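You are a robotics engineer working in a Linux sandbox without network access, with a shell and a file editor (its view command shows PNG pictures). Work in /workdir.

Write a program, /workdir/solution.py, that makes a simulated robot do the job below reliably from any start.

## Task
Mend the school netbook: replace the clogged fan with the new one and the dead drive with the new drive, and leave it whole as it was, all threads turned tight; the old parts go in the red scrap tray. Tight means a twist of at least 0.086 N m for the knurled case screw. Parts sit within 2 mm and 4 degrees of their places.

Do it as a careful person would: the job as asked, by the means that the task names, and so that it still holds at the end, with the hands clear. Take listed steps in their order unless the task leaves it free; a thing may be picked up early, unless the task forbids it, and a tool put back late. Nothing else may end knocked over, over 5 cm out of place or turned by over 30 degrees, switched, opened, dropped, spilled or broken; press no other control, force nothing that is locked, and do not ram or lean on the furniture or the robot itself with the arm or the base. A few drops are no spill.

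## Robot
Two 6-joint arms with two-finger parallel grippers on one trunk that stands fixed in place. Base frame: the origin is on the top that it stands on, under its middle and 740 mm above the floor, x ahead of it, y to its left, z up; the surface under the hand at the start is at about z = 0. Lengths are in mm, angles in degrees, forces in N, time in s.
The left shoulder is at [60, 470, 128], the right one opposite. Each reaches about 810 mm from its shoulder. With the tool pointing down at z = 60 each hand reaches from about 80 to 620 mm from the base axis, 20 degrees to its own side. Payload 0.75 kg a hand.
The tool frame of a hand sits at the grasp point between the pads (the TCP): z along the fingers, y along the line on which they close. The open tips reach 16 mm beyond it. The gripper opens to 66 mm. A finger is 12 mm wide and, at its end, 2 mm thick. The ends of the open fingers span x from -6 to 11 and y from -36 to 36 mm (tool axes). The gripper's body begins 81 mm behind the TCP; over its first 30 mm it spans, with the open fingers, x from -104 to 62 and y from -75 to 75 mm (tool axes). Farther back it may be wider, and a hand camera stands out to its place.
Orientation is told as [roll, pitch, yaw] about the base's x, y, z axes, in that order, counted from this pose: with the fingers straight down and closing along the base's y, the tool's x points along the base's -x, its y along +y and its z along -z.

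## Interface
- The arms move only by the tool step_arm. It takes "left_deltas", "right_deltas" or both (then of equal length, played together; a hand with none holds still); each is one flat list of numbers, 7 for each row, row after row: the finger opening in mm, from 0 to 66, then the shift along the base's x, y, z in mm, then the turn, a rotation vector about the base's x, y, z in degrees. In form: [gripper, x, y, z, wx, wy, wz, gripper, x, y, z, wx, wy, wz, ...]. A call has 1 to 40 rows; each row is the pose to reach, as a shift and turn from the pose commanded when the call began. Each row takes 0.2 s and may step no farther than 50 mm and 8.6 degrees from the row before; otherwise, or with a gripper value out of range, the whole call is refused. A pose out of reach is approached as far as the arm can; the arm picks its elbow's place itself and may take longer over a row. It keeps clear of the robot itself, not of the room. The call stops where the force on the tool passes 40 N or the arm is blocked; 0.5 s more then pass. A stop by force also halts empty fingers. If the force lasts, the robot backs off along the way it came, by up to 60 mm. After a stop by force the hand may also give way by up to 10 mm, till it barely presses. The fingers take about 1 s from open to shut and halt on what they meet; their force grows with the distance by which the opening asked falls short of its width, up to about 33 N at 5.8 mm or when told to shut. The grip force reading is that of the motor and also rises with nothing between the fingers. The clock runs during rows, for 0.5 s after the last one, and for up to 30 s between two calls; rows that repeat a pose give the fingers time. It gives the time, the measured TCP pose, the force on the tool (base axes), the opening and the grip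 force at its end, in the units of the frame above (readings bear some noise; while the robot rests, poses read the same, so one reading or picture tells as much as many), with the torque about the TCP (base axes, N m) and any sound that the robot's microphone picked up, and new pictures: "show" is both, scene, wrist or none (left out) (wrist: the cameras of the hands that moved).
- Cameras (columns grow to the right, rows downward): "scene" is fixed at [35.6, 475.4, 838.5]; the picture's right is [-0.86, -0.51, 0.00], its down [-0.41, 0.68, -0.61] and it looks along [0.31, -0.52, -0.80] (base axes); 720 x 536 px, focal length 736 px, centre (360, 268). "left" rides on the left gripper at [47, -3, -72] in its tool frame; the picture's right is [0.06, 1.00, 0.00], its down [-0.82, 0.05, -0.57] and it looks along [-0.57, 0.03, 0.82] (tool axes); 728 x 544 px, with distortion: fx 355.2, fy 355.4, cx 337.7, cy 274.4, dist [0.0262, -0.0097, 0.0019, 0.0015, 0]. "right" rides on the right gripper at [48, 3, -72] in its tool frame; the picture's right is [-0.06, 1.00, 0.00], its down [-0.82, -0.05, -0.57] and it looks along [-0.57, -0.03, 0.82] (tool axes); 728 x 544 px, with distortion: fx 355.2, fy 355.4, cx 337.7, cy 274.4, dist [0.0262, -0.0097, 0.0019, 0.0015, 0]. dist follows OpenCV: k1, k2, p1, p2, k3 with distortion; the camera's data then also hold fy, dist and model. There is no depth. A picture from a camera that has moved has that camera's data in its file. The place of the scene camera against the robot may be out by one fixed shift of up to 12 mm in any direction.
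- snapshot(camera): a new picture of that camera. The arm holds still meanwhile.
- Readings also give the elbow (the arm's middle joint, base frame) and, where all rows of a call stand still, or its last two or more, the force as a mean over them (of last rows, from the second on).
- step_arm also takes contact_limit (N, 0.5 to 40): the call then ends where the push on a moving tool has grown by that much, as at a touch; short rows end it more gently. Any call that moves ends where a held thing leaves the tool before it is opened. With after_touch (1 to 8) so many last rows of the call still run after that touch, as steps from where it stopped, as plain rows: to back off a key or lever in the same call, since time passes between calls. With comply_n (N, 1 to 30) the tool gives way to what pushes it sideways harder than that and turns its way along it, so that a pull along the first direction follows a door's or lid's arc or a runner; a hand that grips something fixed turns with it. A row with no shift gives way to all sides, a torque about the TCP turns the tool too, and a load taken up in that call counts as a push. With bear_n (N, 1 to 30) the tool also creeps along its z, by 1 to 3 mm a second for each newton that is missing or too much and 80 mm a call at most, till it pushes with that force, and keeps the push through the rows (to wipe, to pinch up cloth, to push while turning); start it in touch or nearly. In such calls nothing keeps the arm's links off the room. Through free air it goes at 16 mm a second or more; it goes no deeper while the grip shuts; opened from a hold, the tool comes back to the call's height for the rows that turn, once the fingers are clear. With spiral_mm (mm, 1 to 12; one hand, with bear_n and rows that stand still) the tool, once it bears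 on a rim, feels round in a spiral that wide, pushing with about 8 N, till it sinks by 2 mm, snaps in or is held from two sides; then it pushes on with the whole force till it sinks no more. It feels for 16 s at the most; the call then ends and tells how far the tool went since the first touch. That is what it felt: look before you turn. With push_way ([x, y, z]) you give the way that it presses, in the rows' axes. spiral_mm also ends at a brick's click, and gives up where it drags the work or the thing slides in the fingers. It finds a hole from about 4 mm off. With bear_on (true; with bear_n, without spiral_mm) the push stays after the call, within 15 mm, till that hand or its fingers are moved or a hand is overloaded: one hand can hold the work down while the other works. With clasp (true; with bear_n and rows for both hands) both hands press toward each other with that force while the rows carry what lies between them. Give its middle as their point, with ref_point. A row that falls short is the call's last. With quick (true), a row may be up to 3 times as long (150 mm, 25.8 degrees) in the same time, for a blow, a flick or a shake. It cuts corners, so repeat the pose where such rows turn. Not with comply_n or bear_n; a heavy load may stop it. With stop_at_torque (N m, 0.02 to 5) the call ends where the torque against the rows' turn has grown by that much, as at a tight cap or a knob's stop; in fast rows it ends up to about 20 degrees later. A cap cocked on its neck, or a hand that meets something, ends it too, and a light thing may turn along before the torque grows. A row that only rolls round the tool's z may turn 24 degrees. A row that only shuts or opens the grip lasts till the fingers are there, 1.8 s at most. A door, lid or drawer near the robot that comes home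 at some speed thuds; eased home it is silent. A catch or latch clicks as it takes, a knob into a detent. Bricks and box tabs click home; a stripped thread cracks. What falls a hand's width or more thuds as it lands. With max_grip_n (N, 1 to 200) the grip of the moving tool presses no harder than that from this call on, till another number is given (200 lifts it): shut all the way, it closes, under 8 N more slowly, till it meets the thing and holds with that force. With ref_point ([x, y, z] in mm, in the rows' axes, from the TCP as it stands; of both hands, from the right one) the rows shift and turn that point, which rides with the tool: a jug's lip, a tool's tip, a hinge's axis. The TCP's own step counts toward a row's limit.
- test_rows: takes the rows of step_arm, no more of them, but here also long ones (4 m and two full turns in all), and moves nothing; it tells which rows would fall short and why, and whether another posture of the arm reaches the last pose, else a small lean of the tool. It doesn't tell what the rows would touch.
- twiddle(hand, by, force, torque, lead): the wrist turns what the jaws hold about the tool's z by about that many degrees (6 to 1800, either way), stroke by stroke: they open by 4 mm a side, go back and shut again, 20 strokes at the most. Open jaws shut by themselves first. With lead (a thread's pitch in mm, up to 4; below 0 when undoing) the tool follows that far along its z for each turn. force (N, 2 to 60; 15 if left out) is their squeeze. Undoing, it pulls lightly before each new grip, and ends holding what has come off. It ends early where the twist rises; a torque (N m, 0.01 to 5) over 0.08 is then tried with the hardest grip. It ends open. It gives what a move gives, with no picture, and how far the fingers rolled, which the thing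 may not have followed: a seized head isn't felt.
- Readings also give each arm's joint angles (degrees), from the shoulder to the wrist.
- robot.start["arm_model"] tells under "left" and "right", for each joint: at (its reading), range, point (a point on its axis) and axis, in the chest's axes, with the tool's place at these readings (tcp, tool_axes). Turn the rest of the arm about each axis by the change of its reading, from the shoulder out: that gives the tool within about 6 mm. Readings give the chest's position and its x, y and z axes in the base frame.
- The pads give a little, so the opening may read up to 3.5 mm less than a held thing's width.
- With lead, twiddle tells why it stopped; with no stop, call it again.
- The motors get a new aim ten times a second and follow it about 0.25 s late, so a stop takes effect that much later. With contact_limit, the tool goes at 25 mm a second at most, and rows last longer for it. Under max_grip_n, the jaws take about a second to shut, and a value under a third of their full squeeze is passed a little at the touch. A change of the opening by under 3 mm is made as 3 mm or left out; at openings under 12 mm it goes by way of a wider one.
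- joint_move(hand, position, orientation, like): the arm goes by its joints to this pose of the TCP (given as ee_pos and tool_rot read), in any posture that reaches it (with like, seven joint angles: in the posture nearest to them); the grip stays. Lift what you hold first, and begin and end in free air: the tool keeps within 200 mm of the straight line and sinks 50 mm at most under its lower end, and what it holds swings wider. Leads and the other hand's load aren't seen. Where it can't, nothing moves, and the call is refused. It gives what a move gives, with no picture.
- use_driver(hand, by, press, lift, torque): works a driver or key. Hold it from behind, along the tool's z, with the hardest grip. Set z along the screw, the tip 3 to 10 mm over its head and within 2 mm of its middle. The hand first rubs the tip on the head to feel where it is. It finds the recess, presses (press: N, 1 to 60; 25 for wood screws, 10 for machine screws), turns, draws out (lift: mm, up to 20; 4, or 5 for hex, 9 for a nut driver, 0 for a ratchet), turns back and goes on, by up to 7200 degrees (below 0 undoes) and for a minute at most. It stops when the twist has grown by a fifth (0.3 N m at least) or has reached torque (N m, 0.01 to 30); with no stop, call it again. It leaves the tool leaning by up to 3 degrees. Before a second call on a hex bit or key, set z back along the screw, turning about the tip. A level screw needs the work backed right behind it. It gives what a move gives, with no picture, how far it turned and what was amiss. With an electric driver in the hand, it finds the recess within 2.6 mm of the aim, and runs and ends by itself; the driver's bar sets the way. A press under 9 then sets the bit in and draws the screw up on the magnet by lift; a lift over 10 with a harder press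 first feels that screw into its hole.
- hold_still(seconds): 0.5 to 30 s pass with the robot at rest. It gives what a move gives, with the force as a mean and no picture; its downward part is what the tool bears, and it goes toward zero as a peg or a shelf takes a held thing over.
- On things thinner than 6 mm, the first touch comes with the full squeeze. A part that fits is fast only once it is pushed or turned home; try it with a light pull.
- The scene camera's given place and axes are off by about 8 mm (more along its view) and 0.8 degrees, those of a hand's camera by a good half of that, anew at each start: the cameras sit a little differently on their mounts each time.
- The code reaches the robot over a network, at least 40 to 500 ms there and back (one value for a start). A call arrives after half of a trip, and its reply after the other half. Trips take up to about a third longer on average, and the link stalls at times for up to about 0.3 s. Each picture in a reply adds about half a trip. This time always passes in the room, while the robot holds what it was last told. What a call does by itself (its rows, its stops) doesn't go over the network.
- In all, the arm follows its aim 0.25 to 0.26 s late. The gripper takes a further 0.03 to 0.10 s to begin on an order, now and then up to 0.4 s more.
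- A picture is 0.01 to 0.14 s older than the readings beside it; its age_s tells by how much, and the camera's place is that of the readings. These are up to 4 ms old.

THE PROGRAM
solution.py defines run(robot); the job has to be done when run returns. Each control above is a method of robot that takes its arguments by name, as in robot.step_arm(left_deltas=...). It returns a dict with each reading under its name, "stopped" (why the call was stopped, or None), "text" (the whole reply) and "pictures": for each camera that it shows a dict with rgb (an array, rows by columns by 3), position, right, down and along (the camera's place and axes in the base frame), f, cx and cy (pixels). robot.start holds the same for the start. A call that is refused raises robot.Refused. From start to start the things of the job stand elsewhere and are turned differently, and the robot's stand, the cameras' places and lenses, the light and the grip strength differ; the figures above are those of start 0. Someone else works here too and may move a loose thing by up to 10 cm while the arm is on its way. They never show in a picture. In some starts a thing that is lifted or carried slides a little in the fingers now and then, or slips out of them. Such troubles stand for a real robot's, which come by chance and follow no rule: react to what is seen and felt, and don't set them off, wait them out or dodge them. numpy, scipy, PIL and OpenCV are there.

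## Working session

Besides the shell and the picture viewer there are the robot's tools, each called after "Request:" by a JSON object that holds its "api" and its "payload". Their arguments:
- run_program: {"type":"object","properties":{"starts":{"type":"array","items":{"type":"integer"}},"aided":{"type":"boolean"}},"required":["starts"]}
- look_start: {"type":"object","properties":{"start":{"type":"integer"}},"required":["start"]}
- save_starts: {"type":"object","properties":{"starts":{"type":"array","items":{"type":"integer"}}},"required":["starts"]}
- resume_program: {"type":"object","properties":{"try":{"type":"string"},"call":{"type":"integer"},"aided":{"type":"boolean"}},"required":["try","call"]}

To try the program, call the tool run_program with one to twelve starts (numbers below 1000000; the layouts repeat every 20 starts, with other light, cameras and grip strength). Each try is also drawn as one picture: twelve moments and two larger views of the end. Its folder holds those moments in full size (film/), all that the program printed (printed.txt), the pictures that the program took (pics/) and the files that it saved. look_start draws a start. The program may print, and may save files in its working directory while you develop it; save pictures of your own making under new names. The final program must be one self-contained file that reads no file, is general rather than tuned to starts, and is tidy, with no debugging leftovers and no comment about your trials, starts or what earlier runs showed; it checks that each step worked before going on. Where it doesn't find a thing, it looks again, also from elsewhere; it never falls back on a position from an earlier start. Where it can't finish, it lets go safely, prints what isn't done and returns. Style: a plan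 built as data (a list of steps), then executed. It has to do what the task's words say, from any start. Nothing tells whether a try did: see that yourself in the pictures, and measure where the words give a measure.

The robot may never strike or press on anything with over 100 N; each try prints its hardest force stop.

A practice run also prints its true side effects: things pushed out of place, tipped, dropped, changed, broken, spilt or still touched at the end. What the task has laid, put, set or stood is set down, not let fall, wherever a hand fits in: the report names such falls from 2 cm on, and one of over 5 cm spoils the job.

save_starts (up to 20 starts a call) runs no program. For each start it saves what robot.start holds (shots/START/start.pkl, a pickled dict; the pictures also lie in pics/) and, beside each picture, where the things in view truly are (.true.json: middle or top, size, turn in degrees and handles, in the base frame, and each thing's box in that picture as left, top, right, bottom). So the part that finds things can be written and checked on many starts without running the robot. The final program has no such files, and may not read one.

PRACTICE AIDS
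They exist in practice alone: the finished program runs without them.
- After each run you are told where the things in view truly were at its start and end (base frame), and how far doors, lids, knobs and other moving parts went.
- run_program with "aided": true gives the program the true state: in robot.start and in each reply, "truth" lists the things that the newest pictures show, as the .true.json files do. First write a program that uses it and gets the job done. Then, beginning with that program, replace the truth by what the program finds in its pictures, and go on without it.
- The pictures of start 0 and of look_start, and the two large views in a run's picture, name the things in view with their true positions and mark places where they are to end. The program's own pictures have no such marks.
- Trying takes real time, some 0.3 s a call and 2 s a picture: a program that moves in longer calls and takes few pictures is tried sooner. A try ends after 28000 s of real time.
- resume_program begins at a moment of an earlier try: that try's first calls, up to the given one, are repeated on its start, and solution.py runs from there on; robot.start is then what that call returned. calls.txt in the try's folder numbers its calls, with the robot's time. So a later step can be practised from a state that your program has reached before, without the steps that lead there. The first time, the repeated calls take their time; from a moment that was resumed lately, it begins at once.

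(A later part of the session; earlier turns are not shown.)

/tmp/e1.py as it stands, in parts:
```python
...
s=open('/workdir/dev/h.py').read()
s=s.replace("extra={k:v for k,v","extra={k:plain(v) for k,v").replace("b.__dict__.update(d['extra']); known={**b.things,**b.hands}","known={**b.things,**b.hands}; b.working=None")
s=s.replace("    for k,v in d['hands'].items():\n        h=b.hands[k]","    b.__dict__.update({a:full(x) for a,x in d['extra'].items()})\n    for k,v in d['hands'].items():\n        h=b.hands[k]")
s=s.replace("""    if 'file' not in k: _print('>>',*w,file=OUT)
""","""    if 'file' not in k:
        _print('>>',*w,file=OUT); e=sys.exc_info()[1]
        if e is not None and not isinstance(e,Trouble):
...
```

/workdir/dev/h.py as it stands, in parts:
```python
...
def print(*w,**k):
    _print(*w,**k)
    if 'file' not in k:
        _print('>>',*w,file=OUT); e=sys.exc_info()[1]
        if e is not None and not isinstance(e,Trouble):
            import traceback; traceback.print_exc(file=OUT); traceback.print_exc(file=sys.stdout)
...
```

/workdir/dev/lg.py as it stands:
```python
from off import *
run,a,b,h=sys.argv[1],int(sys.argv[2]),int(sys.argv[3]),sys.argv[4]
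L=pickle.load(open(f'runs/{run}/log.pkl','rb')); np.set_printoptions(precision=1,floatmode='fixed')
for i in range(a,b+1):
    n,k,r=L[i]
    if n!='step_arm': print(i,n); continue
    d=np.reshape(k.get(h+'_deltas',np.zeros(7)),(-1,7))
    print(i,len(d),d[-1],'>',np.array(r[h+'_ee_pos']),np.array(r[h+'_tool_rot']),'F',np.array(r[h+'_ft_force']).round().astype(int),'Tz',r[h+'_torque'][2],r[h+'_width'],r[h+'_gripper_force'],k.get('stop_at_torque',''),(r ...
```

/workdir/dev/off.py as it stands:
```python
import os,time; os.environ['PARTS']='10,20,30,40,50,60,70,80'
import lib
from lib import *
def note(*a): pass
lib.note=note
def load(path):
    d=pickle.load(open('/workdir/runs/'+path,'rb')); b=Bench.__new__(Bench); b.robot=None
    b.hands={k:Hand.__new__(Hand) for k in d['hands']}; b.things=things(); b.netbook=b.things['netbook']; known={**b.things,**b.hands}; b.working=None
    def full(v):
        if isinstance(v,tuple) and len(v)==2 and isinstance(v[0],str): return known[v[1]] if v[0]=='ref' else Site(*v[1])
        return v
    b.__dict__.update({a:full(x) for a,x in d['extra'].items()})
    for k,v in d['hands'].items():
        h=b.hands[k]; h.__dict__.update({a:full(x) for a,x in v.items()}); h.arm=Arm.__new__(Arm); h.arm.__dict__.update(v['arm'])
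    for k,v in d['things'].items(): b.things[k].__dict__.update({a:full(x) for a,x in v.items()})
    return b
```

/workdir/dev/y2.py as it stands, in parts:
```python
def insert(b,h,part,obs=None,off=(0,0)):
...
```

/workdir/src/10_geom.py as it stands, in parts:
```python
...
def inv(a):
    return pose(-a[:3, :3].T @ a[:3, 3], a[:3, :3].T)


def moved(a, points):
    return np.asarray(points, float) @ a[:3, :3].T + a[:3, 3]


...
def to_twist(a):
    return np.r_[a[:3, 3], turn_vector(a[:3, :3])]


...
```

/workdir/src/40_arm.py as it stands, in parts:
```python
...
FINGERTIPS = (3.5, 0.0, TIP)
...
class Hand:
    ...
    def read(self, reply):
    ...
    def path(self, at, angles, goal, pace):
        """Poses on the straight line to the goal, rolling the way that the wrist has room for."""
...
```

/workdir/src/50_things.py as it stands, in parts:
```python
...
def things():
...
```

```bash
cd /workdir && sed -n 331,640p src/70_handling.py; cat src/80_plan.py; cat dev/h.py
```

```text
    hand.move(level @ flat(-28 * way, 0) @ grip, level @ flat(28 * way, 0) @ grip, level @ flat(20 * way, 0, 30) @ grip, pace=5)


def fetch_battery(bench, hand, helper, battery, site):
    """Takes the battery up. While it is pulled out of its catch, the helper holds the netbook down by the cover."""
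    locate(bench, battery)
    if not hand.load and abs(battery.at[2, 0]) > 0.62:
        tip_back(bench, hand, battery)
        locate(bench, battery)
    if not hand.load and np.linalg.norm((battery.at - bench.where(SITES["battery bay"]))[:3, 3]) < 10:
        try:
            touch(bench, helper, moved(bench.netbook.at, (22, 85 * helper.side, 50)))
            if helper.exert(np.array([0, 0, -18])):
                raise Trouble("the netbook isn't held down")
            bench.working = None
            fetch(bench, hand, battery, site)
        finally:
            leave(helper)
            retire(bench, helper)
    fetch(bench, hand, battery, site)


def pull_battery(bench, hand, helper, battery, site):
    fetch_battery(bench, hand, helper, battery, site)
    transfer(bench, hand, battery, site)


def press_home(bench, hand, battery):
    """Presses on the battery's middle and, until its catch has been heard to take, harder and near each end."""
    bench.sight(bench.look(hand), battery, LET_GO)
    for y in (0, 55, -55):
        try:
            touch(bench, hand, moved(battery.at, (3, y, 30.5)))
            for force in (15, 19, 24):
                if hand.exert(np.array([0, 0, -force])) or hand.snapped:
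                    break
        finally:
            leave(hand)
        if hand.snapped:
            return
    raise Trouble("the battery doesn't snap in")


def fit_battery(bench, hand, helper, battery, site):
    """Lowers the battery into its bay and presses it home."""
    fetch_battery(bench, hand, helper, battery, site)
    bring(bench, hand, battery, site)
    hand.snapped = False
    if sink(hand, battery, bench.where(site), site) > 8:
        hand.relax()
        raise Trouble("the battery doesn't go into its bay")
    release(hand)
    battery.put(battery.at, bench.netbook)
    press_home(bench, hand, battery)
    hand.fingers(OPEN)
    see_placed(bench, hand, battery, site)


def find_tray(bench, hand, tray):
    if tray.astray or not bench.sight(bench.look(hand), tray, RESTING):
        find(bench, tray)
        tray.put(flat(*tray.at[:2, 3], max(tray.at[2, 3], 0), heading(tray.at)), None)


def scrap(bench, hand, part, tray, site):
    """Lays an old part in the tray. If the tray is gone meanwhile, the part is put back for the search."""
    if not hand.load:
        retire(bench, hand)
        find_tray(bench, hand, tray)
    fetch(bench, hand, part, site)
    travel(bench, hand, tray.at @ flat(0, -55, 35) @ inv(part.place))
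    if not bench.sight(inspect(bench, hand, part), tray, RESTING):
        transfer(bench, hand, part, part.site)
        raise Trouble("the tray has been moved")
    note("tray", hand, tray)
    transfer(bench, hand, part, site)


# ---------------------------------------------------------------- the screws

SWING, SPARE = 160.0, 150.0
SNUG, TIGHT = 0.07, 0.095
STEEPEST = 34.0
ON_AXIS = (0, 0, TIP)


def start_screw(bench, hand, screw, site):
    """Stands a screw in its hole. A touch on the cover beside the hole tells how deep it goes in."""
    fetch(bench, hand, screw, site)
    bring(bench, hand, screw, site)
    beside = Site(site.base, shifted(site.place, 8, 0, site.depth))
    above = sink(hand, screw, bench.where(beside), beside)
    screw.put(shifted(screw.at, z=-above), hand)
    for _ in range(3):
        hand.move(shifted(hand.at, z=6), pace=3)
        inspect(bench, hand, screw)
        if sink(hand, screw, bench.where(site), site) < 1.4:
            screw.put(bench.where(site), hand)
            seen = bench.sight(bench.look(hand), screw, LEANING)
            note("lean", hand, screw, seen, round(tilt(screw.at), 1))
            if seen and tilt(screw.at) < 7:
                return let_go(bench, hand, screw, site)
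    hand.relax()
    raise Trouble(f"the {screw.name} misses its hole")


def has_room(bench, hand, goal, screw):
    return intrusion(bench, goal, screw) < -0.5 and comfortable(hand, goal)


def fallen_grips(bench, screw):
    """The grips across the head of a fallen screw, those that lean most toward its cap first."""
    x, y, _ = screw.at[:3, 2]
    angle = min([*LIES, tilt(screw.at)], key=lambda each: abs(each - tilt(screw.at)) + 7 * (each not in LIES))
    for lean, side, hand in itertools.product((STEEPEST, 25, 15, 0, -20), (90, -90), bench.hands.values()):
        for yaw in range(0, 360, 30) if angle > 150 else [np.degrees(np.arctan2(x, -y))]:
            lying = tipped(screw.middle, yaw, angle)
            slant = max(angle - lean, angle / 2)
            grip = pose(HEAD, turn((-slant, 0, 0))) @ tool_pose((0, 0, -0.7 if angle > 150 else -2.5), side)
            if not hand.load and has_room(bench, hand, lying @ grip, screw):
                yield hand, lying, grip, slant


def in_holder(screw, slant):
    """The sites in its holder for a screw gripped at this slant; from them it drops upright."""
    angle = max(slant - STEEPEST, 0)
    stance = pose((0, 0, 2.5 + angle / 10), turn((angle, 0, 0))) @ pose((0, 0, -2.5))
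    return [screw.stand._replace(place=screw.stand.place @ flat(0, 0, 0, yaw) @ stance)
            for yaw in (90, 120, 60, 150, 180, 0, 330) if angle < 25]


def on_table(screw, slant):
    """The sites on the table for a screw gripped at this slant; at them it lies with its cap toward the left arm."""
    site, angle = SITES["middle of the table"], max(slant - STEEPEST, min(tilt(screw.at), 90))
    height = 8.8 * np.sin(np.radians(angle)) + 4.5 * abs(np.cos(np.radians(angle)))
    return [site._replace(place=site.place @ tipped((0, 0, height), yaw, angle))
            for yaw in (180, 150, 210, 120) if angle < 115]


def righting(bench, screw):
    """The best way to a fallen screw's holder or, where no wrist can turn it that far, to a handier place."""
    grips = list(fallen_grips(bench, screw))
    for sites, (hand, lying, grip, slant) in itertools.product((in_holder, on_table), grips):
        for site in sites(screw, slant):
            if has_room(bench, hand, bench.where(site) @ grip, screw):
                return hand, lying, grip, site
    screw.astray = True
    raise Trouble(f"no hand gets at the fallen {screw.name}")


def turn_over(bench, screw):
    hand, lying, grip, site = righting(bench, screw)
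    note("turn over", hand, screw, round(tilt(lying)), to_twist(grip), to_twist(site.place))
    screw.put(lying, None)
    screw.doubt = spread((2, 2, 0.7), (0.5, 0.5, 4), pose(HEAD, lying[:3, :3].T))
    grasp(bench, hand, screw, grip)
    try:
        hand.move(shifted(hand.at, z=12), pace=4)
        inspect(bench, hand, screw, GRIPPED)
        bring(bench, hand, screw, site)
        if sink(hand, screw, bench.where(site), site) < 3:
            release(hand)
    finally:
        set_down(bench, hand)


def over_screw(hand, screw, wrist):
    """The upright pose on a screw's head with the wrist at this angle."""
    goal = tool_pose(moved(screw.at, (0, 0, screw.grip_height)), 0, 0, ON_AXIS)
    return goal @ flat(0, 0, 0, wrist - hand.arm.spin * hand.arm.posture(goal)[5])


def centre_on(bench, hand, screw, wrist, aside=0.9):
    """Brings the open fingers round a screw's head."""
    if abs(hand.wrist - wrist) > 6:
        hand.roll(wrist - hand.wrist)
    bench.look(hand)
    goal = over_screw(hand, screw, wrist)
    miss = hand.miss(goal, ON_AXIS)
    if np.hypot(*miss[:2]) > aside or abs(miss[2]) > 1.3 or np.hypot(*miss[3:5]) > 1:
        hand.settle(goal, ON_AXIS, height=1, lean=0.8, twist=5)
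        hand.relax()
    note("on screw", hand, screw, miss)
    if np.abs(hand.miss(goal, ON_AXIS)[:3]).max() > 2.5:
        raise Trouble(f"the fingers don't get round the {screw.name}")


def spot_screw(bench, hand, screw, cov):
    """Where a screw shows in its hole."""
    view = bench.look(hand)
    fit = bench.fit(view, screw, cov)
    screw.astray = not screw.matches(view, fit)
    if screw.astray:
        raise Trouble(f"the {screw.name} isn't seen")
    return view.camera @ fit.at


def in_its_hole(bench, screw):
    """Whether a screw stands in its hole. If it was missed there, it is searched for."""
    if screw.astray:
        place = screw.place
        locate(bench, screw)
        if np.linalg.norm((screw.at - bench.where(screw.site))[:2, 3]) < 4:
            screw.place, screw.holder = place, bench.netbook
    return screw.holder is bench.netbook


def reach_screw(bench, hand, screw, wrist):
    hand.fingers(screw.opening)
    travel(bench, hand, shifted(over_screw(hand, screw, wrist), z=40))
    for height in (16, 3):
        spot_screw(bench, hand, screw, RESTING)
        hand.move(shifted(over_screw(hand, screw, wrist), z=height), pace=6)


def set_rise(screw, rise):
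    """Notes how far the screw stands out of its thread."""
    screw.place = shifted(screw.site.place, z=np.clip(rise, 0, THREAD) - THREAD)


def rise_of(screw):
    return screw.place[2, 3] - screw.site.place[2, 3] + THREAD


def seen_rise(bench, hand, screw):
    """Draws the fingers off a screw and sees how far it stands out of its thread."""
    hand.move(shifted(hand.at, z=22), pace=6)
    rise = rise_of(screw) + (spot_screw(bench, hand, screw, RISEN) - screw.at)[2, 3]
    note("rise", hand, screw, round(rise, 1))
    return rise


def back_off(hand, screw):
    hand.move(shifted(hand.at, z=22), pace=6)
    raise Trouble(f"a stroke on the {screw.name} went amiss")


def loosen(bench, hand, screw, by):
    """An anticlockwise stroke. The hand bears down lightly, so that a screw that comes free stays in its hole."""
    centre_on(bench, hand, screw, SWING)
    hand.fingers(0)
    begin, rise = hand.at, rise_of(screw)
    stopped = hand.roll(-by, 1.5)
    if not stopped:
        set_rise(screw, rise + by / 360 * PITCH)
        goal = shifted(begin @ flat(0, 0, 0, hand.wrist - SWING), z=rise_of(screw) - rise)
        note("loose", hand, screw, hand.miss(goal, ON_AXIS))
        hand.drag(goal, -1, 3, 2, ON_AXIS, False)
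    hand.relax()
    hand.fingers(screw.opening)
    if stopped:
        back_off(hand, screw)


def undo(bench, hand, screw):
    """Turns a screw out of its thread, and a little more."""
    if not in_its_hole(bench, screw):
        return
    reach_screw(bench, hand, screw, SWING)
    angle = (THREAD - rise_of(screw)) / PITCH * 360 + SPARE
    strokes = int(np.ceil(angle / (2 * SWING)))
    for _ in range(strokes):
        loosen(bench, hand, screw, angle / strokes)
    rise = seen_rise(bench, hand, screw)
    if rise < THREAD / 2:
        set_rise(screw, rise)
        raise Trouble(f"the {screw.name} is still in its thread")


def twist(bench, hand, screw, by, pace, **options):
    """A clockwise stroke with a fresh grip. Tells whether the torque stopped it."""
    centre_on(bench, hand, screw, -SWING)
    stopped = hand.roll(by, min(by / 360 * PITCH, rise_of(screw)), pace, screw.opening, **options)
    set_rise(screw, rise_of(screw) - (hand.wrist + SWING if stopped else by) / 360 * PITCH)
    note("stroke", hand, screw, options, round(hand.wrist + SWING), bool(stopped))
    if stopped:
        hand.fingers(screw.opening)
        if "torque" not in stopped:
            back_off(hand, screw)
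    return bool(stopped)


def tighten(bench, hand, screw):
    """Runs a screw home and proves that it takes the torque asked.

    A stop may turn it back a little, so a last slow twist without one follows, as far as the pads hold.
    """
    if not in_its_hole(bench, screw):
        start_screw(bench, bench.hands["left"], screw, screw.site)
    set_rise(screw, rise_of(screw))
    reach_screw(bench, hand, screw, -SWING)
    for _ in range(16):
        by, pace = (2 * SWING, 22) if rise_of(screw) > 0.9 else (SWING, 11)
        if twist(bench, hand, screw, by, pace, stop_at_torque=SNUG) and rise_of(screw) < 0.9:
            break
    set_rise(screw, 0)
    if not any(twist(bench, hand, screw, 30, 11, stop_at_torque=TIGHT) for _ in range(3)):
        raise Trouble(f"the {screw.name} isn't tight")
    twist(bench, hand, screw, 26, 2.5)
    rise = seen_rise(bench, hand, screw)
    if rise > 2:
        set_rise(screw, rise)
        raise Trouble(f"the {screw.name} isn't down")


# ---------------------------------------------------------------- the job

def survey(bench):
    """Finds the board, and lets each hand learn from a few pictures where it truly is."""
    if not bench.find_board():
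        for hand in bench.hands.values():
            hand.move(shifted(hand.at, x=-15, z=25))
        raise Trouble("the board isn't seen")
    for hand in bench.hands.values():
        fixes = [bench.view(hand).fixed]
        travel(bench, hand, tool_pose((-60, 130 * hand.side, 140), 40 * hand.side, 10))
        fixes.append(bench.look(hand).fixed)
        retire(bench, hand)
        fixes.append(bench.look(hand).fixed)
        if sum(fixes) < 2:
            raise Trouble(f"the {hand.name} hand doesn't see the board")
    bench.things["table"].place = flat(0, bench.hands["right"].arm.shoulder[1])


def check(bench, *parts):
    """Sees that these parts still lie at their sites."""
    for part in parts:
        place = bench.where(part.site)
        seen = any(bench.sight(view, part, LET_GO) for view in views_round(bench, place[:3, 3]))
        note("check", None, part, seen, to_twist(inv(place) @ part.at))
        if not seen or np.linalg.norm((part.at - place)[:2, 3]) > part.site.play + 1:
            raise Trouble(f"the {part.name} isn't at its place")


def put_back(bench, hand):
    """Returns what a hand holds to where it lay before, or else sets it down."""
    try:
        if hand.load:
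            transfer(bench, hand, hand.load, hand.load.site)
    finally:
        set_down(bench, hand)


PLAN = [
    ("find the work", survey),
    ("take the battery out", pull_battery, "right", "left", "battery", "table"),
    ("undo the right screw", undo, "right", "right screw"),
    ("undo the left screw", undo, "left", "left screw"),
    ("stand the left screw in a holder", transfer, "left", "left screw", "far holder"),
    ("stand the right screw in a holder", transfer, "left", "right screw", "near holder"),
    ("lay the cover aside", transfer, "right", "cover", "board's free corner"),
    ("scrap the clogged fan", scrap, "left", "clogged fan", "tray", "tray's left half"),
    ("fit the new fan", transfer, "right", "new fan", "fan pocket"),
    ("scrap the dead drive", scrap, "left", "dead drive", "tray", "tray's right half"),
    ("fit the new drive", transfer, "right", "new drive", "drive pocket"),
    ("put the cover on", transfer, "right", "cover", "cover recess"),
    ("start the right screw", start_screw, "left", "right screw", "right hole"),
    ("start the left screw", start_screw, "left", "left screw", "left hole"),
    ("tighten the left screw", tighten, "left", "left screw"),
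    ("tighten the right screw", tighten, "right", "right screw"),
    ("put the battery in", fit_battery, "right", "left", "battery", "battery bay"),
    ("check the work", check, "battery", "cover", "dead drive", "clogged fan"),
    ("take the hands away", stand_clear),
]
GIVE_UP = [
    ("empty the left hand", put_back, "left"),
    ("empty the right hand", put_back, "right"),
    ("take the hands away", stand_clear),
]
ATTEMPTS = 8


def perform(bench, text, action, *names):
    """One step, tried again where it goes wrong, every second time with a new grip. Tells whether it is done."""
    known = {**bench.hands, **bench.things, **SITES}
    for attempt in range(ATTEMPTS):
        try:
            for hand in bench.hands.values() if attempt in (2, 4, 6) else ():
                put_back(bench, hand)
            action(bench, *(known[name] for name in names))
            return True
        except Exception as trouble:
            print(f"{text}: {trouble}")
    return False


def run(robot):
    bench = Bench(robot)
    for number, step in enumerate(PLAN):
        if not perform(bench, *step):
            for other in GIVE_UP:
                perform(bench, *other)
            print("Not done:", "; ".join(text for text, *_ in PLAN[number:]))
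            return
    print("The netbook is mended.")


import pickle, time, os, copy, sys
np.set_printoptions(precision=1,suppress=True,linewidth=190,floatmode='fixed')
OUT=open('notes.txt','w',buffering=1)
def say(*w): print(*w,file=OUT)
class Rec:
    def __init__(s,r): s.r=r; s.start=r.start; s.Refused=r.Refused; s.log=[('start',{},r.start)]; s.n0=0; s.last=r.start; s.truth={}; s.grab(r.start)
    def grab(s,rep):
        if 't' in rep and 'left_ee_pos' in rep: s.last=rep
        s.screws=[t for t in rep.get('truth',[]) if 'screw' in t['name']]
        for t in rep.get('truth',[]):
            if 'centre' in t:
                old=s.truth.get(t['name'])
                if old and t['name'] in('new fan','new drive','red scrap tray') and np.linalg.norm(np.subtract(old['centre'],t['centre']))>6 and BENCH and all(h.load is None or h.load.name!=t['name'] for h in BENCH.hands.values()): say(f'   MOVED [{s.n}]',t['name'],old['centre'],old['yaw'],'->',t['centre'],t['yaw'],t['tilt'])
                s.truth[t['name']]=t
    def __getattr__(s,n):
        def f(**kw):
            rep=getattr(s.r,n)(**kw); s.log.append((n,kw,{a:b for a,b in rep.items() if a!='pictures'})); s.grab(rep); s.pic=rep.get('pictures')
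            if rep.get('heard') or rep.get('stopped'): say(f'   !! [{s.n}]',rep.get('heard'),(rep.get('stopped') or '')[:90])
            return rep
        return f
    @property
    def n(s): return s.n0+len(s.log)-1
REC=None; SHOTS=[]; BENCH=None
TN={'cover':'service cover','battery':'long-life battery','netbook':'school netbook','tray':'red scrap tray'}
def truth(p):
    t=REC.truth.get(TN.get(p.name,p.name)); b=REC.truth.get('blue work board')
    if not b: return ''
    o=np.array([b['centre'][0]+5,b['centre'][1],0])
    if 'screw' in p.name: t=min(REC.screws,key=lambda t:np.linalg.norm(t['centre']-o-p.at[:3,3]),default=None)
    return '' if not t else f"T{(t['centre']-o).astype(int).tolist()}y{t['yaw']+90:.0f}t{t['tilt']}".replace(', ',',')
def note(tag,hand=None,part=None,*rest):
    if tag=='LAST': return
    w=[f'[{REC.n}]',tag]
    if hand: w+=[hand.name[0].upper()+str(hand.width)]
    if part: w+=[part.name,to_twist(part.at),truth(part)]
    say(*w,*rest)
_view=Bench.view
def view(s,hand):
    before=hand.at
    v=_view(s,hand); picture=REC.pic[hand.name]; d=np.linalg.norm(hand.at[:3,3]-before[:3,3])
    if not v.fixed: say(f'   no fix #{len(SHOTS)}')
    elif d>1.5 and len(SHOTS)>5: say(f'   jump #{len(SHOTS)} {d:.1f}')
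    p=dict(picture); p['rgb']=cv2.imencode('.jpg',np.asarray(p['rgb']),[1,95])[1]
    SHOTS.append(dict(pic=p,cam=v.camera,h=hand.name,tag=str(REC.n),tool=hand.at,mount=hand.mount,width=hand.width,things={k:t.at for k,t in s.things.items()},holders={k:t.holder and t.holder.name for k,t in s.things.items()},doubt=hand.arm.doubt(hand.angles),hands={k:h.at for k,h in s.hands.items()}))
    return v
Bench.view=view
_drag=Hand.drag; _play=Hand.play
def drag(s,goal,way,most,*a,**k):
    tr=[]
    def play(c,**o):
        r=_play(s,c,**o); m=s.miss(goal); tr.append(f'{m[2]:.1f}/{s.push(shifted(goal,z=100*way)):.0f}' +(f'({m[0]:.1f},{m[1]:.1f})' if VERB else '')); return r
    s.play=play
    try: return _drag(s,goal,way,most,*a,**k)
    finally: del s.play; say('     drag',*tr)
Hand.drag=drag; VERB=False
def checkpoint(b,name):
    r=b.robot; b.robot=None
    for h in b.hands.values(): h.robot=None; h.reply={k:v for k,v in h.reply.items() if k!='pictures'}
    def plain(o):
        if isinstance(o,(Thing,Hand)): return ('ref',o.name)
        if isinstance(o,Site): return ('site',tuple(o))
        return o
    d=dict(n=REC.n,truth=REC.truth,hands={k:{a:(v.__dict__ if a=='arm' else plain(v)) for a,v in h.__dict__.items()} for k,h in b.hands.items()},
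      things={k:{a:plain(v) for a,v in t.__dict__.items() if a not in('looks','bodies','width','grip_height','opening','height')} for k,t in b.things.items()},extra={k:plain(v) for k,v in b.__dict__.items() if k not in('robot','hands','things','netbook')})
    os.makedirs('cp',exist_ok=True); pickle.dump(d,open(f'cp/{name}.pkl','wb')); b.robot=r
    for h in b.hands.values(): h.robot=r
def restore(path):
    d=pickle.load(open(path,'rb')); b=Bench.__new__(Bench); b.robot=REC; REC.n0=d['n']; REC.truth={**d['truth'],**REC.truth}
    b.hands={k:Hand.__new__(Hand) for k in d['hands']}; b.things=things(); b.netbook=b.things['netbook']; known={**b.things,**b.hands}; b.working=None
    def full(v):
        if isinstance(v,tuple) and len(v)==2 and isinstance(v[0],str): return known[v[1]] if v[0]=='ref' else Site(*v[1])
        return v
    b.__dict__.update({a:full(x) for a,x in d['extra'].items()})
    for k,v in d['hands'].items():
        h=b.hands[k]; h.__dict__.update({a:full(x) for a,x in v.items()}); h.arm=Arm.__new__(Arm); h.arm.__dict__.update(v['arm']); h.robot=REC; h.reply=REC.start; h.__dict__.setdefault('snapped',False)
    for k,v in d['things'].items(): b.things[k].__dict__.update({a:full(x) for a,x in v.items()})
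    return b
def begin(robot,path=None):
    global REC,BENCH
    REC=Rec(robot); BENCH=restore('/workdir/runs/'+path) if path else Bench(REC); return BENCH
def end():
    pickle.dump(SHOTS,open('shots.pkl','wb')); pickle.dump([(n,k,{a:b for a,b in r.items() if a!='pictures'}) for n,k,r in REC.log],open('log.pkl','wb'))
_perform=perform; _print=print
def print(*w,**k):
    _print(*w,**k)
    if 'file' not in k:
        _print('>>',*w,file=OUT); e=sys.exc_info()[1]
        if e is not None and not isinstance(e,Trouble):
            import traceback; traceback.print_exc(file=OUT); traceback.print_exc(file=sys.stdout)
STEP=[0]
def perform(b,*step):
    checkpoint(b,STEP[0]); say(f'== {STEP[0]} {step[0]} call {REC.n} t={REC.last["t"]}'); STEP[0]+=1
    return _perform(b,*step)
_run=run; _Bench=Bench; RESUME=None
def run(robot):
    global Bench,PLAN
    b=begin(robot,RESUME and f'{RESUME[0]}/cp/{RESUME[1]}.pkl')
    if RESUME: STEP[0]=RESUME[1]; PLAN=PLAN[RESUME[1]:RESUME[2] if len(RESUME)>2 else None]
    class Bench(_Bench):
        def __new__(c,r): return b
    try: _run(REC)
    finally: end()
```

```bash
cd /workdir && grep -n "" runs/041_start44/notes.txt | sed -n '/== 6/,/== 9/p' | cut -c1-220 | head -70; python3 dev/lg.py 041_start44 368 382 right | cut -c1-220
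```

```text
91:== 6 lay the cover aside call 316 t=451.2
92:[316] grip R30.4 cover [-23.8   0.8  47.0  -0.0   0.0  -0.3] T[-24,1,54]y0t0 (90, 0, (0, 0, 0)) 0.1
93:[327] gripped R15.1 cover [-23.2   0.6  46.6  -0.1   0.0  -0.3] T[-23,1,54]y0t0 [-0.2 -0.5  0.4  0.2  0.1 -0.1] [-0.7 -1.2  0.3  0.0  0.1 -0.1]
94:     drag 6.4/-2 3.8/-2 2.3/-1 -2.4/-1
95:[331] lifted R15.1 cover [-21.8   2.1  58.0   0.3  -0.3  -0.2] T[-22,3,65]y0t0 [-1.4 -1.4 -2.4 -0.4  0.3 -0.1]
96:[332] in hand R15.1 cover [-22.0   2.5  57.9   0.4  -0.3  -0.1] T[-22,3,65]y0t0 94 97 94 105 [-0.2  0.4  0.2  0.2  0.0  0.1]
97:   no fix #51
98:[334] in hand R15.1 cover [ -68.3 -266.9   24.9   -0.4    0.3    0.2] T[-69,-266,32]y0t1 93 94 93 105 [-0.0  0.0 -0.0  0.0  0.0  0.0]
99:     drag -1.4/-2 -1.3/3
100:[337] down R15.1 cover [ -69.3 -265.9   11.8   -0.1    0.1   -0.3] T[-70,-266,19]y0t0 [ 1.3  0.9  0.2  0.1 -0.1  0.3]
101:   no fix #52
102:[341] let go R36.1 cover [ -69.5 -265.9   11.9    0.0   -0.1   -0.2] T[-70,-266,19]y0t0 [-1.5 -0.9 -0.1  0.0 -0.1 -0.2]
103:== 7 scrap the clogged fan call 341 t=488.6
104:[343] grip L30.2 clogged fan [-25.0  50.7  36.0  -0.0  -0.0  -0.2] T[-25,51,41]y0t0 (90, 0, (0, 0, 0)) 0.1
105:[356] gripped L48.8 clogged fan [-25.1  50.5  35.9   0.0   0.0  -0.1] T[-25,50,41]y0t0 [-0.3  0.2 -0.8 -0.2  0.0  0.1] [ 0.0  1.2 -0.8  0.1  0.0 -0.0]
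106:     drag 5.0/-4 3.2/-2 -0.8/-5
107:[359] lifted L48.8 clogged fan [-24.6  49.9  45.7   0.2   0.0  -0.2] T[-25,50,51]y0t0 [-0.4  0.6 -0.8 -0.2  0.0  0.1]
108:[360] in hand L48.8 clogged fan [-24.4  49.3  45.9   0.2   0.0  -0.2] T[-25,50,51]y0t0 65 65 65 66 [-0.1 -0.7  0.3 -0.0 -0.0  0.0]
109:[362] in hand L48.8 clogged fan [ 43.1 204.6  48.8  -0.2  -0.0  -0.7] T[43,205,53]y-1t0 66 66 66 66 [-0.0 -0.0  0.0 -0.0  0.0 -0.0]
110:[362] tray L48.8 tray [ 45.0 259.8  12.1   0.1  -0.1  -0.0] T[45,260,23]y0t0
111:[364] in hand L48.8 clogged fan [ 43.6 302.8  32.5   0.2  -0.3  -0.4] T[44,303,37]y0t0 66 66 66 66 [-0.0 -0.0  0.0 -0.0  0.0 -0.0]
112:     drag -1.9/1 -1.8/4
113:[367] down L48.8 clogged fan [ 44.4 302.8  16.4   0.4   0.4  -0.2] T[44,303,21]y0t0 [ 0.6 -1.0 -0.3 -0.3 -0.4  0.2]
114:[371] let go L57.8 clogged fan [ 43.7 303.1  16.7   0.2   0.0  -0.3] T[44,303,21]y0t0 [-1.4  1.4  0.6  0.1  0.1 -0.3]
115:== 8 fit the new fan call 371 t=531.2
116:[371] grip R36.1 new fan [  65.0 -200.0   20.0    0.0    0.0    0.0] T[65,-200,25]y0t0 (90, 0, (0, 0, 0)) 0.1
117:   MOVED [379] new fan [414.0, -246.0, 25.0] -81.0 -> [418.0, -247.0, 35.0] -81.0 44
118:>> fit the new fan: the new fan isn't where it was
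119:[383] found R66.0 new fan [  71.9 -200.4   20.0   -0.2   -0.3    3.4] T[71,-200,25]y3t0
120:[385]   sighted R66.0 new fan [  71.6 -200.3   20.9    1.2   -0.8    3.5] T[71,-200,25]y3t0
121:[387]   sighted R66.0 new fan [  71.8 -200.4   21.1   -0.1    0.1    3.4] T[71,-200,25]y3t0
122:[387] grip R66.0 new fan [  71.8 -200.4   21.1   -0.1    0.1    3.4] T[71,-200,25]y3t0 (90, 0, (0, 0, 0)) 0.1
123:[397] gripped R48.8 new fan [  71.3 -200.5   20.4   -0.2    0.2    3.3] T[71,-200,25]y3t0 [ 0.5 -0.3  0.0 -0.1 -0.1 -0.0] [ 0.5 -0.6  0.1 -0.2 -0.1 -0.0]
124:     drag 5.9/-1 3.3/-1 0.8/0 -0.9/-1
125:[401] lifted R48.8 new fan [  71.0 -201.1   30.4   -0.3    0.3    3.4] T[71,-201,35]y3t0 [ 0.3  0.5 -0.9  0.1 -0.1 -0.1]
126:[402] in hand R48.8 new fan [  70.8 -201.1   30.3   -0.3    0.3    3.4] T[71,-201,35]y3t0 93 93 93 93 [-0.1 -0.0 -0.0  0.0 -0.0  0.0]
127:[404] in hand R48.8 new fan [-26.6  51.1  52.5  -0.3   0.4  -0.3] T[-27,51,57]y0t0 93 93 93 93 [ 0.0 -0.0  0.0 -0.0 -0.0  0.0]
128:     drag -5.3/-2 -1.7/-2 -1.7/0 -1.7/1 -1.7/4 -1.7/5 -1.7/5 -1.7/7 -1.7/9
129:[426] down R48.8 new fan [-25.2  51.2  36.2   0.3  -0.1  -0.2] T[-25,51,41]y0t0 [ 0.0 -0.5 -0.2 -0.3  0.1  0.1]
130:[430] let go R57.8 new fan [-25.2  51.0  35.9  -0.2   0.1  -0.2] T[-25,51,41]y0t0 [-0.1  0.5 -0.1 -0.2  0.1 -0.0]
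131:== 9 scrap the dead drive call 430 t=623.1
368 1 [0.0 0.0 0.0 0.0 0.0 0.0 0.0] > [ 308.7 -334.5  167.9] [ 0.7  1.0 -1.0] F [-1  0 -1] Tz -0.06 36.1 0.0  
369 1 [0.0 0.0 0.0 0.0 0.0 0.0 0.0] > [ 308.8 -334.5  167.9] [ 0.7  1.0 -1.0] F [-2  0 -1] Tz -0.08 36.1 0.0  
370 1 [0.0 0.0 0.0 0.0 0.0 0.0 0.0] > [ 308.8 -334.5  168.0] [ 0.7  1.0 -1.0] F [-1  0 -1] Tz -0.02 36.1 0.2  
371 snapshot
372 2 [58.0  0.0  0.0  0.0  0.0  0.0  0.0] > [ 309.5 -334.0  167.9] [ 0.8  0.8 -1.0] F [0 1 2] Tz -0.06 58.1 0.0  
373 1 [0.0 0.0 0.0 0.0 0.0 0.0 0.0] > [ 309.5 -334.2  167.7] [ 0.8  0.9 -1.0] F [0 1 1] Tz -0.07 58.1 0.1  
374 18 [ 58.0  94.4  87.0 -93.7  -0.5   3.2 -89.8] > [ 404.7 -249.6   77.4] [ -1.3   1.5 -90.8] F [ 2 -1  3] Tz 0.09 58.1 0.0  
375 snapshot
376 5 [ 58.0   0.8  -0.9 -27.2  -1.0   0.5  -0.1] > [ 405.2 -251.2   46.9] [ -2.4   0.2 -90.9] F [-3 -4  2] Tz 0.06 58.2 0.1  
377 snapshot
378 2 [58.0  5.1  1.9  6.5  1.0 -2.0  2.0] > [ 409.0 -249.0   46.9] [ -1.3   0.8 -89.1] F [ 3  2 -1] Tz -0.06 58.1 0.0  
379 3 [ 58.0  -2.9  -3.3 -17.4  -0.8   1.5  -0.9] > [ 409.4 -248.5   39.4] [ -1.2   0.9 -89.3] F [2 2 5] Tz 0.11 58.2 0.5  
380 snapshot
381 2 [66.0  0.0  0.0  0.0  0.0  0.0  0.0] > [ 409.3 -248.7   39.3] [ -1.2   0.9 -89.3] F [-3 -2  0] Tz -0.05 66.0 0.0  
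382 21 [ 66.0   6.0   2.9 111.0   0.9  -2.7  89.4] > [ 413.4 -248.8  142.2] [ 0.5  0.8 -0.4] F [-1 -1  0] Tz -0.1 66.0 0.1  
```

```bash
cd /workdir && cat dev/m.py dev/lg.py; grep -c "no fix" runs/041_*/notes.txt
```

```text
import sys; sys.path.insert(0,'/workdir/dev')
from lib import *
ims=[]
for a in sys.argv[2:]:
    run,idx=a.split(':'); S=pickle.load(open(f'/workdir/runs/{run}/shots.pkl','rb'))
    for i in map(int,idx.split(',')):
        im=np.ascontiguousarray(shot(S[i])['rgb'][::-1,::-1,:3]); im=cv2.resize(im,None,fx=.7,fy=.7,interpolation=cv2.INTER_AREA); cv2.putText(im,f"{run[-2:]} {i} {S[i]['tag']}",(5,15),0,.5,(255,255,0)); ims.append(im)
grid(ims,'/workdir/v/a.png',int(sys.argv[1]))
from off import *
run,a,b,h=sys.argv[1],int(sys.argv[2]),int(sys.argv[3]),sys.argv[4]
L=pickle.load(open(f'runs/{run}/log.pkl','rb')); np.set_printoptions(precision=1,floatmode='fixed')
for i in range(a,b+1):
    n,k,r=L[i]
    if n!='step_arm': print(i,n); continue
    d=np.reshape(k.get(h+'_deltas',np.zeros(7)),(-1,7))
    print(i,len(d),d[-1],'>',np.array(r[h+'_ee_pos']),np.array(r[h+'_tool_rot']),'F',np.array(r[h+'_ft_force']).round().astype(int),'Tz',r[h+'_torque'][2],r[h+'_width'],r[h+'_gripper_force'],k.get('stop_at_torque',''),(r['stopped'] or '')[:40])
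runs/041_start107/notes.txt:10
runs/041_start140/notes.txt:12
runs/041_start32/notes.txt:10
runs/041_start39/notes.txt:11
runs/041_start42/notes.txt:10
runs/041_start43/notes.txt:9
runs/041_start44/notes.txt:9
runs/041_start45/notes.txt:12
runs/041_start46/notes.txt:11
runs/041_start47/notes.txt:10
runs/041_start49/notes.txt:10
runs/041_start50/notes.txt:14
```

```bash
cd /workdir && cat > dev/t30.py <<'E'
from off import *
run,name=sys.argv[1],sys.argv[2]
L=pickle.load(open(f'runs/{run}/log.pkl','rb')); S=pickle.load(open(f'runs/{run}/shots.pkl','rb'))
tags={int(s['tag']):i for i,s in enumerate(S)}
last=None
for i,(n,k,r) in enumerate(L):
    for t in r.get('truth',[]):
        if t['name']==name and 'centre' in t:
            cur=(t['centre'],t['yaw'],t['tilt'])
            if cur!=last: print(i,tags.get(i),cur)
            last=cur
    if i>int(sys.argv[3]): break
print([(k,v) for k,v in tags.items() if int(sys.argv[3])-15<k<int(sys.argv[3])])
E
python3 dev/t30.py 041_start44 "new fan" 384
```

```text
0 None ([410.0, -245.0, 25.0], -90.0, 0)
376 None ([410.0, -245.0, 27.0], -90.0, 6)
378 None ([414.0, -246.0, 25.0], -81.0, 2)
379 None ([418.0, -247.0, 35.0], -81.0, 44)
381 None ([419.0, -245.0, 30.0], -86.0, 30)
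382 None ([416.0, -245.0, 25.0], -87.0, 0)
[(371, 60), (375, 61), (377, 62), (380, 63), (383, 64)]
```

```bash
cd /workdir && python3 dev/m.py 2 041_start44:60,61,62,63 && python3 - <<'E'
import sys; sys.path.insert(0,'/workdir/dev')
from off import *
S=pickle.load(open('runs/041_start44/shots.pkl','rb'))
for i in (61,62,63):
    s=S[i]; print(i, to_twist(s['things']['new fan']), moved(s['tool'],FINGERTIPS), s['width'], np.sqrt(np.diag(s['doubt'])))
E
```

```text
61 [  65. -200.   20.    0.    0.    0.] [  60.51 -201.19   60.63] 58.1 [0.4  0.23 0.31 0.08 0.07 0.06]
62 [  65.22 -199.93   20.35   -0.11    0.02    0.01] [  60.58 -203.33   30.05] 58.2 [0.4  0.23 0.28 0.08 0.07 0.06]
63 [  65.4  -200.9    20.76   -0.12    0.12    1.45] [  64.89 -200.37   22.49] 58.2 [0.41 0.22 0.27 0.07 0.07 0.06]
```

View /workdir/v/a.png

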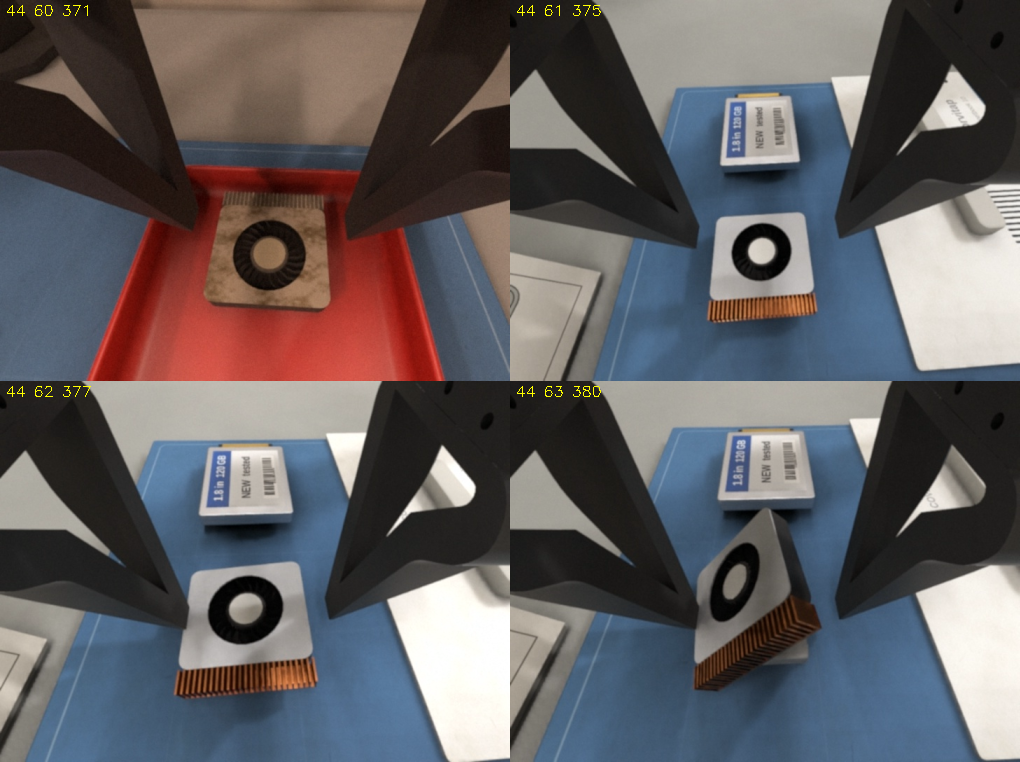

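```bash
cd /workdir && cat > dev/t31.py <<'E'
from off import *
import glob,re
T=things(); rows=[]
for d in sorted(sum((glob.glob(f'runs/{r}_start*') for r in sys.argv[1:]),[])):
    S=pickle.load(open(d+'/shots.pkl','rb')); txt=open(d+'/notes.txt').read()
    for m in re.finditer(r'\[(\d+)\] gripped ([LR])\S+ ([a-z ]+?) \[',txt):
        n=int(m[1]); name=m[3]; idx=[i for i,s in enumerate(S) if int(s['tag'])<=n][-3:]
        p=T[name]; out=[]
        for i in idx:
            at=S[idx[-1]]['things'][name]; p.holder=None; p.place=at
            tip=moved(S[i]['tool'],FINGERTIPS); loc=moved(inv(at),tip)
            out+=[loc[0],tip[2]-p.top]
        rows.append((d[5:],name,m[2],*out))
for name in sorted(set(r[1] for r in rows)):
    a=np.array([r[3:] for r in rows if r[1]==name])
    print(name,len(a)); 
    for q in (0,5,50,95,100): print('   ',q,np.percentile(a,q,axis=0).round(1))
E
python3 dev/t31.py 036 041
```

```text
battery 46
    0 [ -3.3  24.   -3.1   2.4  -1.9 -12. ]
    5 [ -1.9  27.1  -2.6   4.4  -1.5 -11.4]
    50 [-0.5 30.2 -0.4  6.8 -0.5 -9.6]
    95 [ 0.9 32.3  1.5 11.5  1.  -7. ]
    100 [ 2.  33.   2.2 13.7  1.7 -6.2]
clogged fan 23
    0 [ -2.8  24.2  -2.3   2.5  -2.2 -12. ]
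    5 [ -2.5  25.1  -2.3   3.5  -1.5 -11.2]
    50 [-0.6 27.9 -0.6  5.2 -0.4 -7.9]
    95 [ 0.1 29.7  0.7  6.9  0.7 -4.1]
    100 [ 1.  29.9  0.8  7.4  2.  -3.5]
cover 46
    0 [ -2.9  27.8  -2.6  -2.2  -3.1 -10.8]
    5 [ -2.4  28.6  -1.5   3.6  -1.6 -10.7]
    50 [-0.2 30.7  0.2  6.4 -0.4 -8. ]
    95 [ 1.6 33.9  1.5  8.3  0.5 -6.4]
    100 [ 2.8 36.   1.6  8.5  0.7 -5.5]
dead drive 24
    0 [-4.6 21.6 -2.4  2.7 -1.8 -9.1]
    5 [-4.2 23.1 -2.2  3.1 -1.5 -8.8]
    50 [-1.7 27.7 -1.   4.8 -0.7 -5.1]
    95 [ 0.4 38.6  0.7  7.9  0.7 -2.5]
    100 [ 2.2 41.3  1.2  9.2  0.9 -0.4]
left screw 49
    0 [ -3.1  28.   -2.    3.8  -1.7 -12.7]
    5 [-2.  29.5 -0.7  5.3 -1.2 -8.4]
    50 [ 0.1 32.4  0.4  7.4 -0.1 -6.1]
    95 [ 1.7 36.7  1.4  8.8  1.1 -4.5]
    100 [ 2.3 39.1  2.1 10.   1.5 -2.7]
new drive 24
    0 [ -1.1  26.6  -2.1   3.4  -2.7 -10.7]
    5 [-0.5 28.8 -1.1  4.8 -2.1 -9.7]
    50 [ 1.1 30.7  0.2  6.6 -0.1 -5.5]
    95 [ 3.4 33.1  2.1  7.5  1.1 -2.4]
    100 [ 4.1 33.2  3.1  8.5  2.4 -1.7]
new fan 23
    0 [ -5.5  26.8  -5.1   2.2  -3.4 -10.6]
    5 [ -4.7  27.6  -4.6   2.4  -3.3 -10. ]
    50 [-3.1 28.6 -3.   4.5 -2.1 -8.5]
    95 [-0.9 30.  -1.   6.2  0.1 -5.9]
    100 [-0.5 31.7 -0.7  7.   1.9 -4.8]
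right screw 46
    0 [ -4.5  24.2  -6.   -2.4  -3.  -12.7]
    5 [ -2.2  26.3  -4.3  -0.4  -1.8 -10.2]
    50 [-0.4 28.6 -0.9  5.2 -0.5 -6.7]
    95 [ 2.2 32.3  0.5 11.1  0.7 -2.6]
    100 [ 3.5 34.8  1.3 13.4  1.3 -0.8]
```

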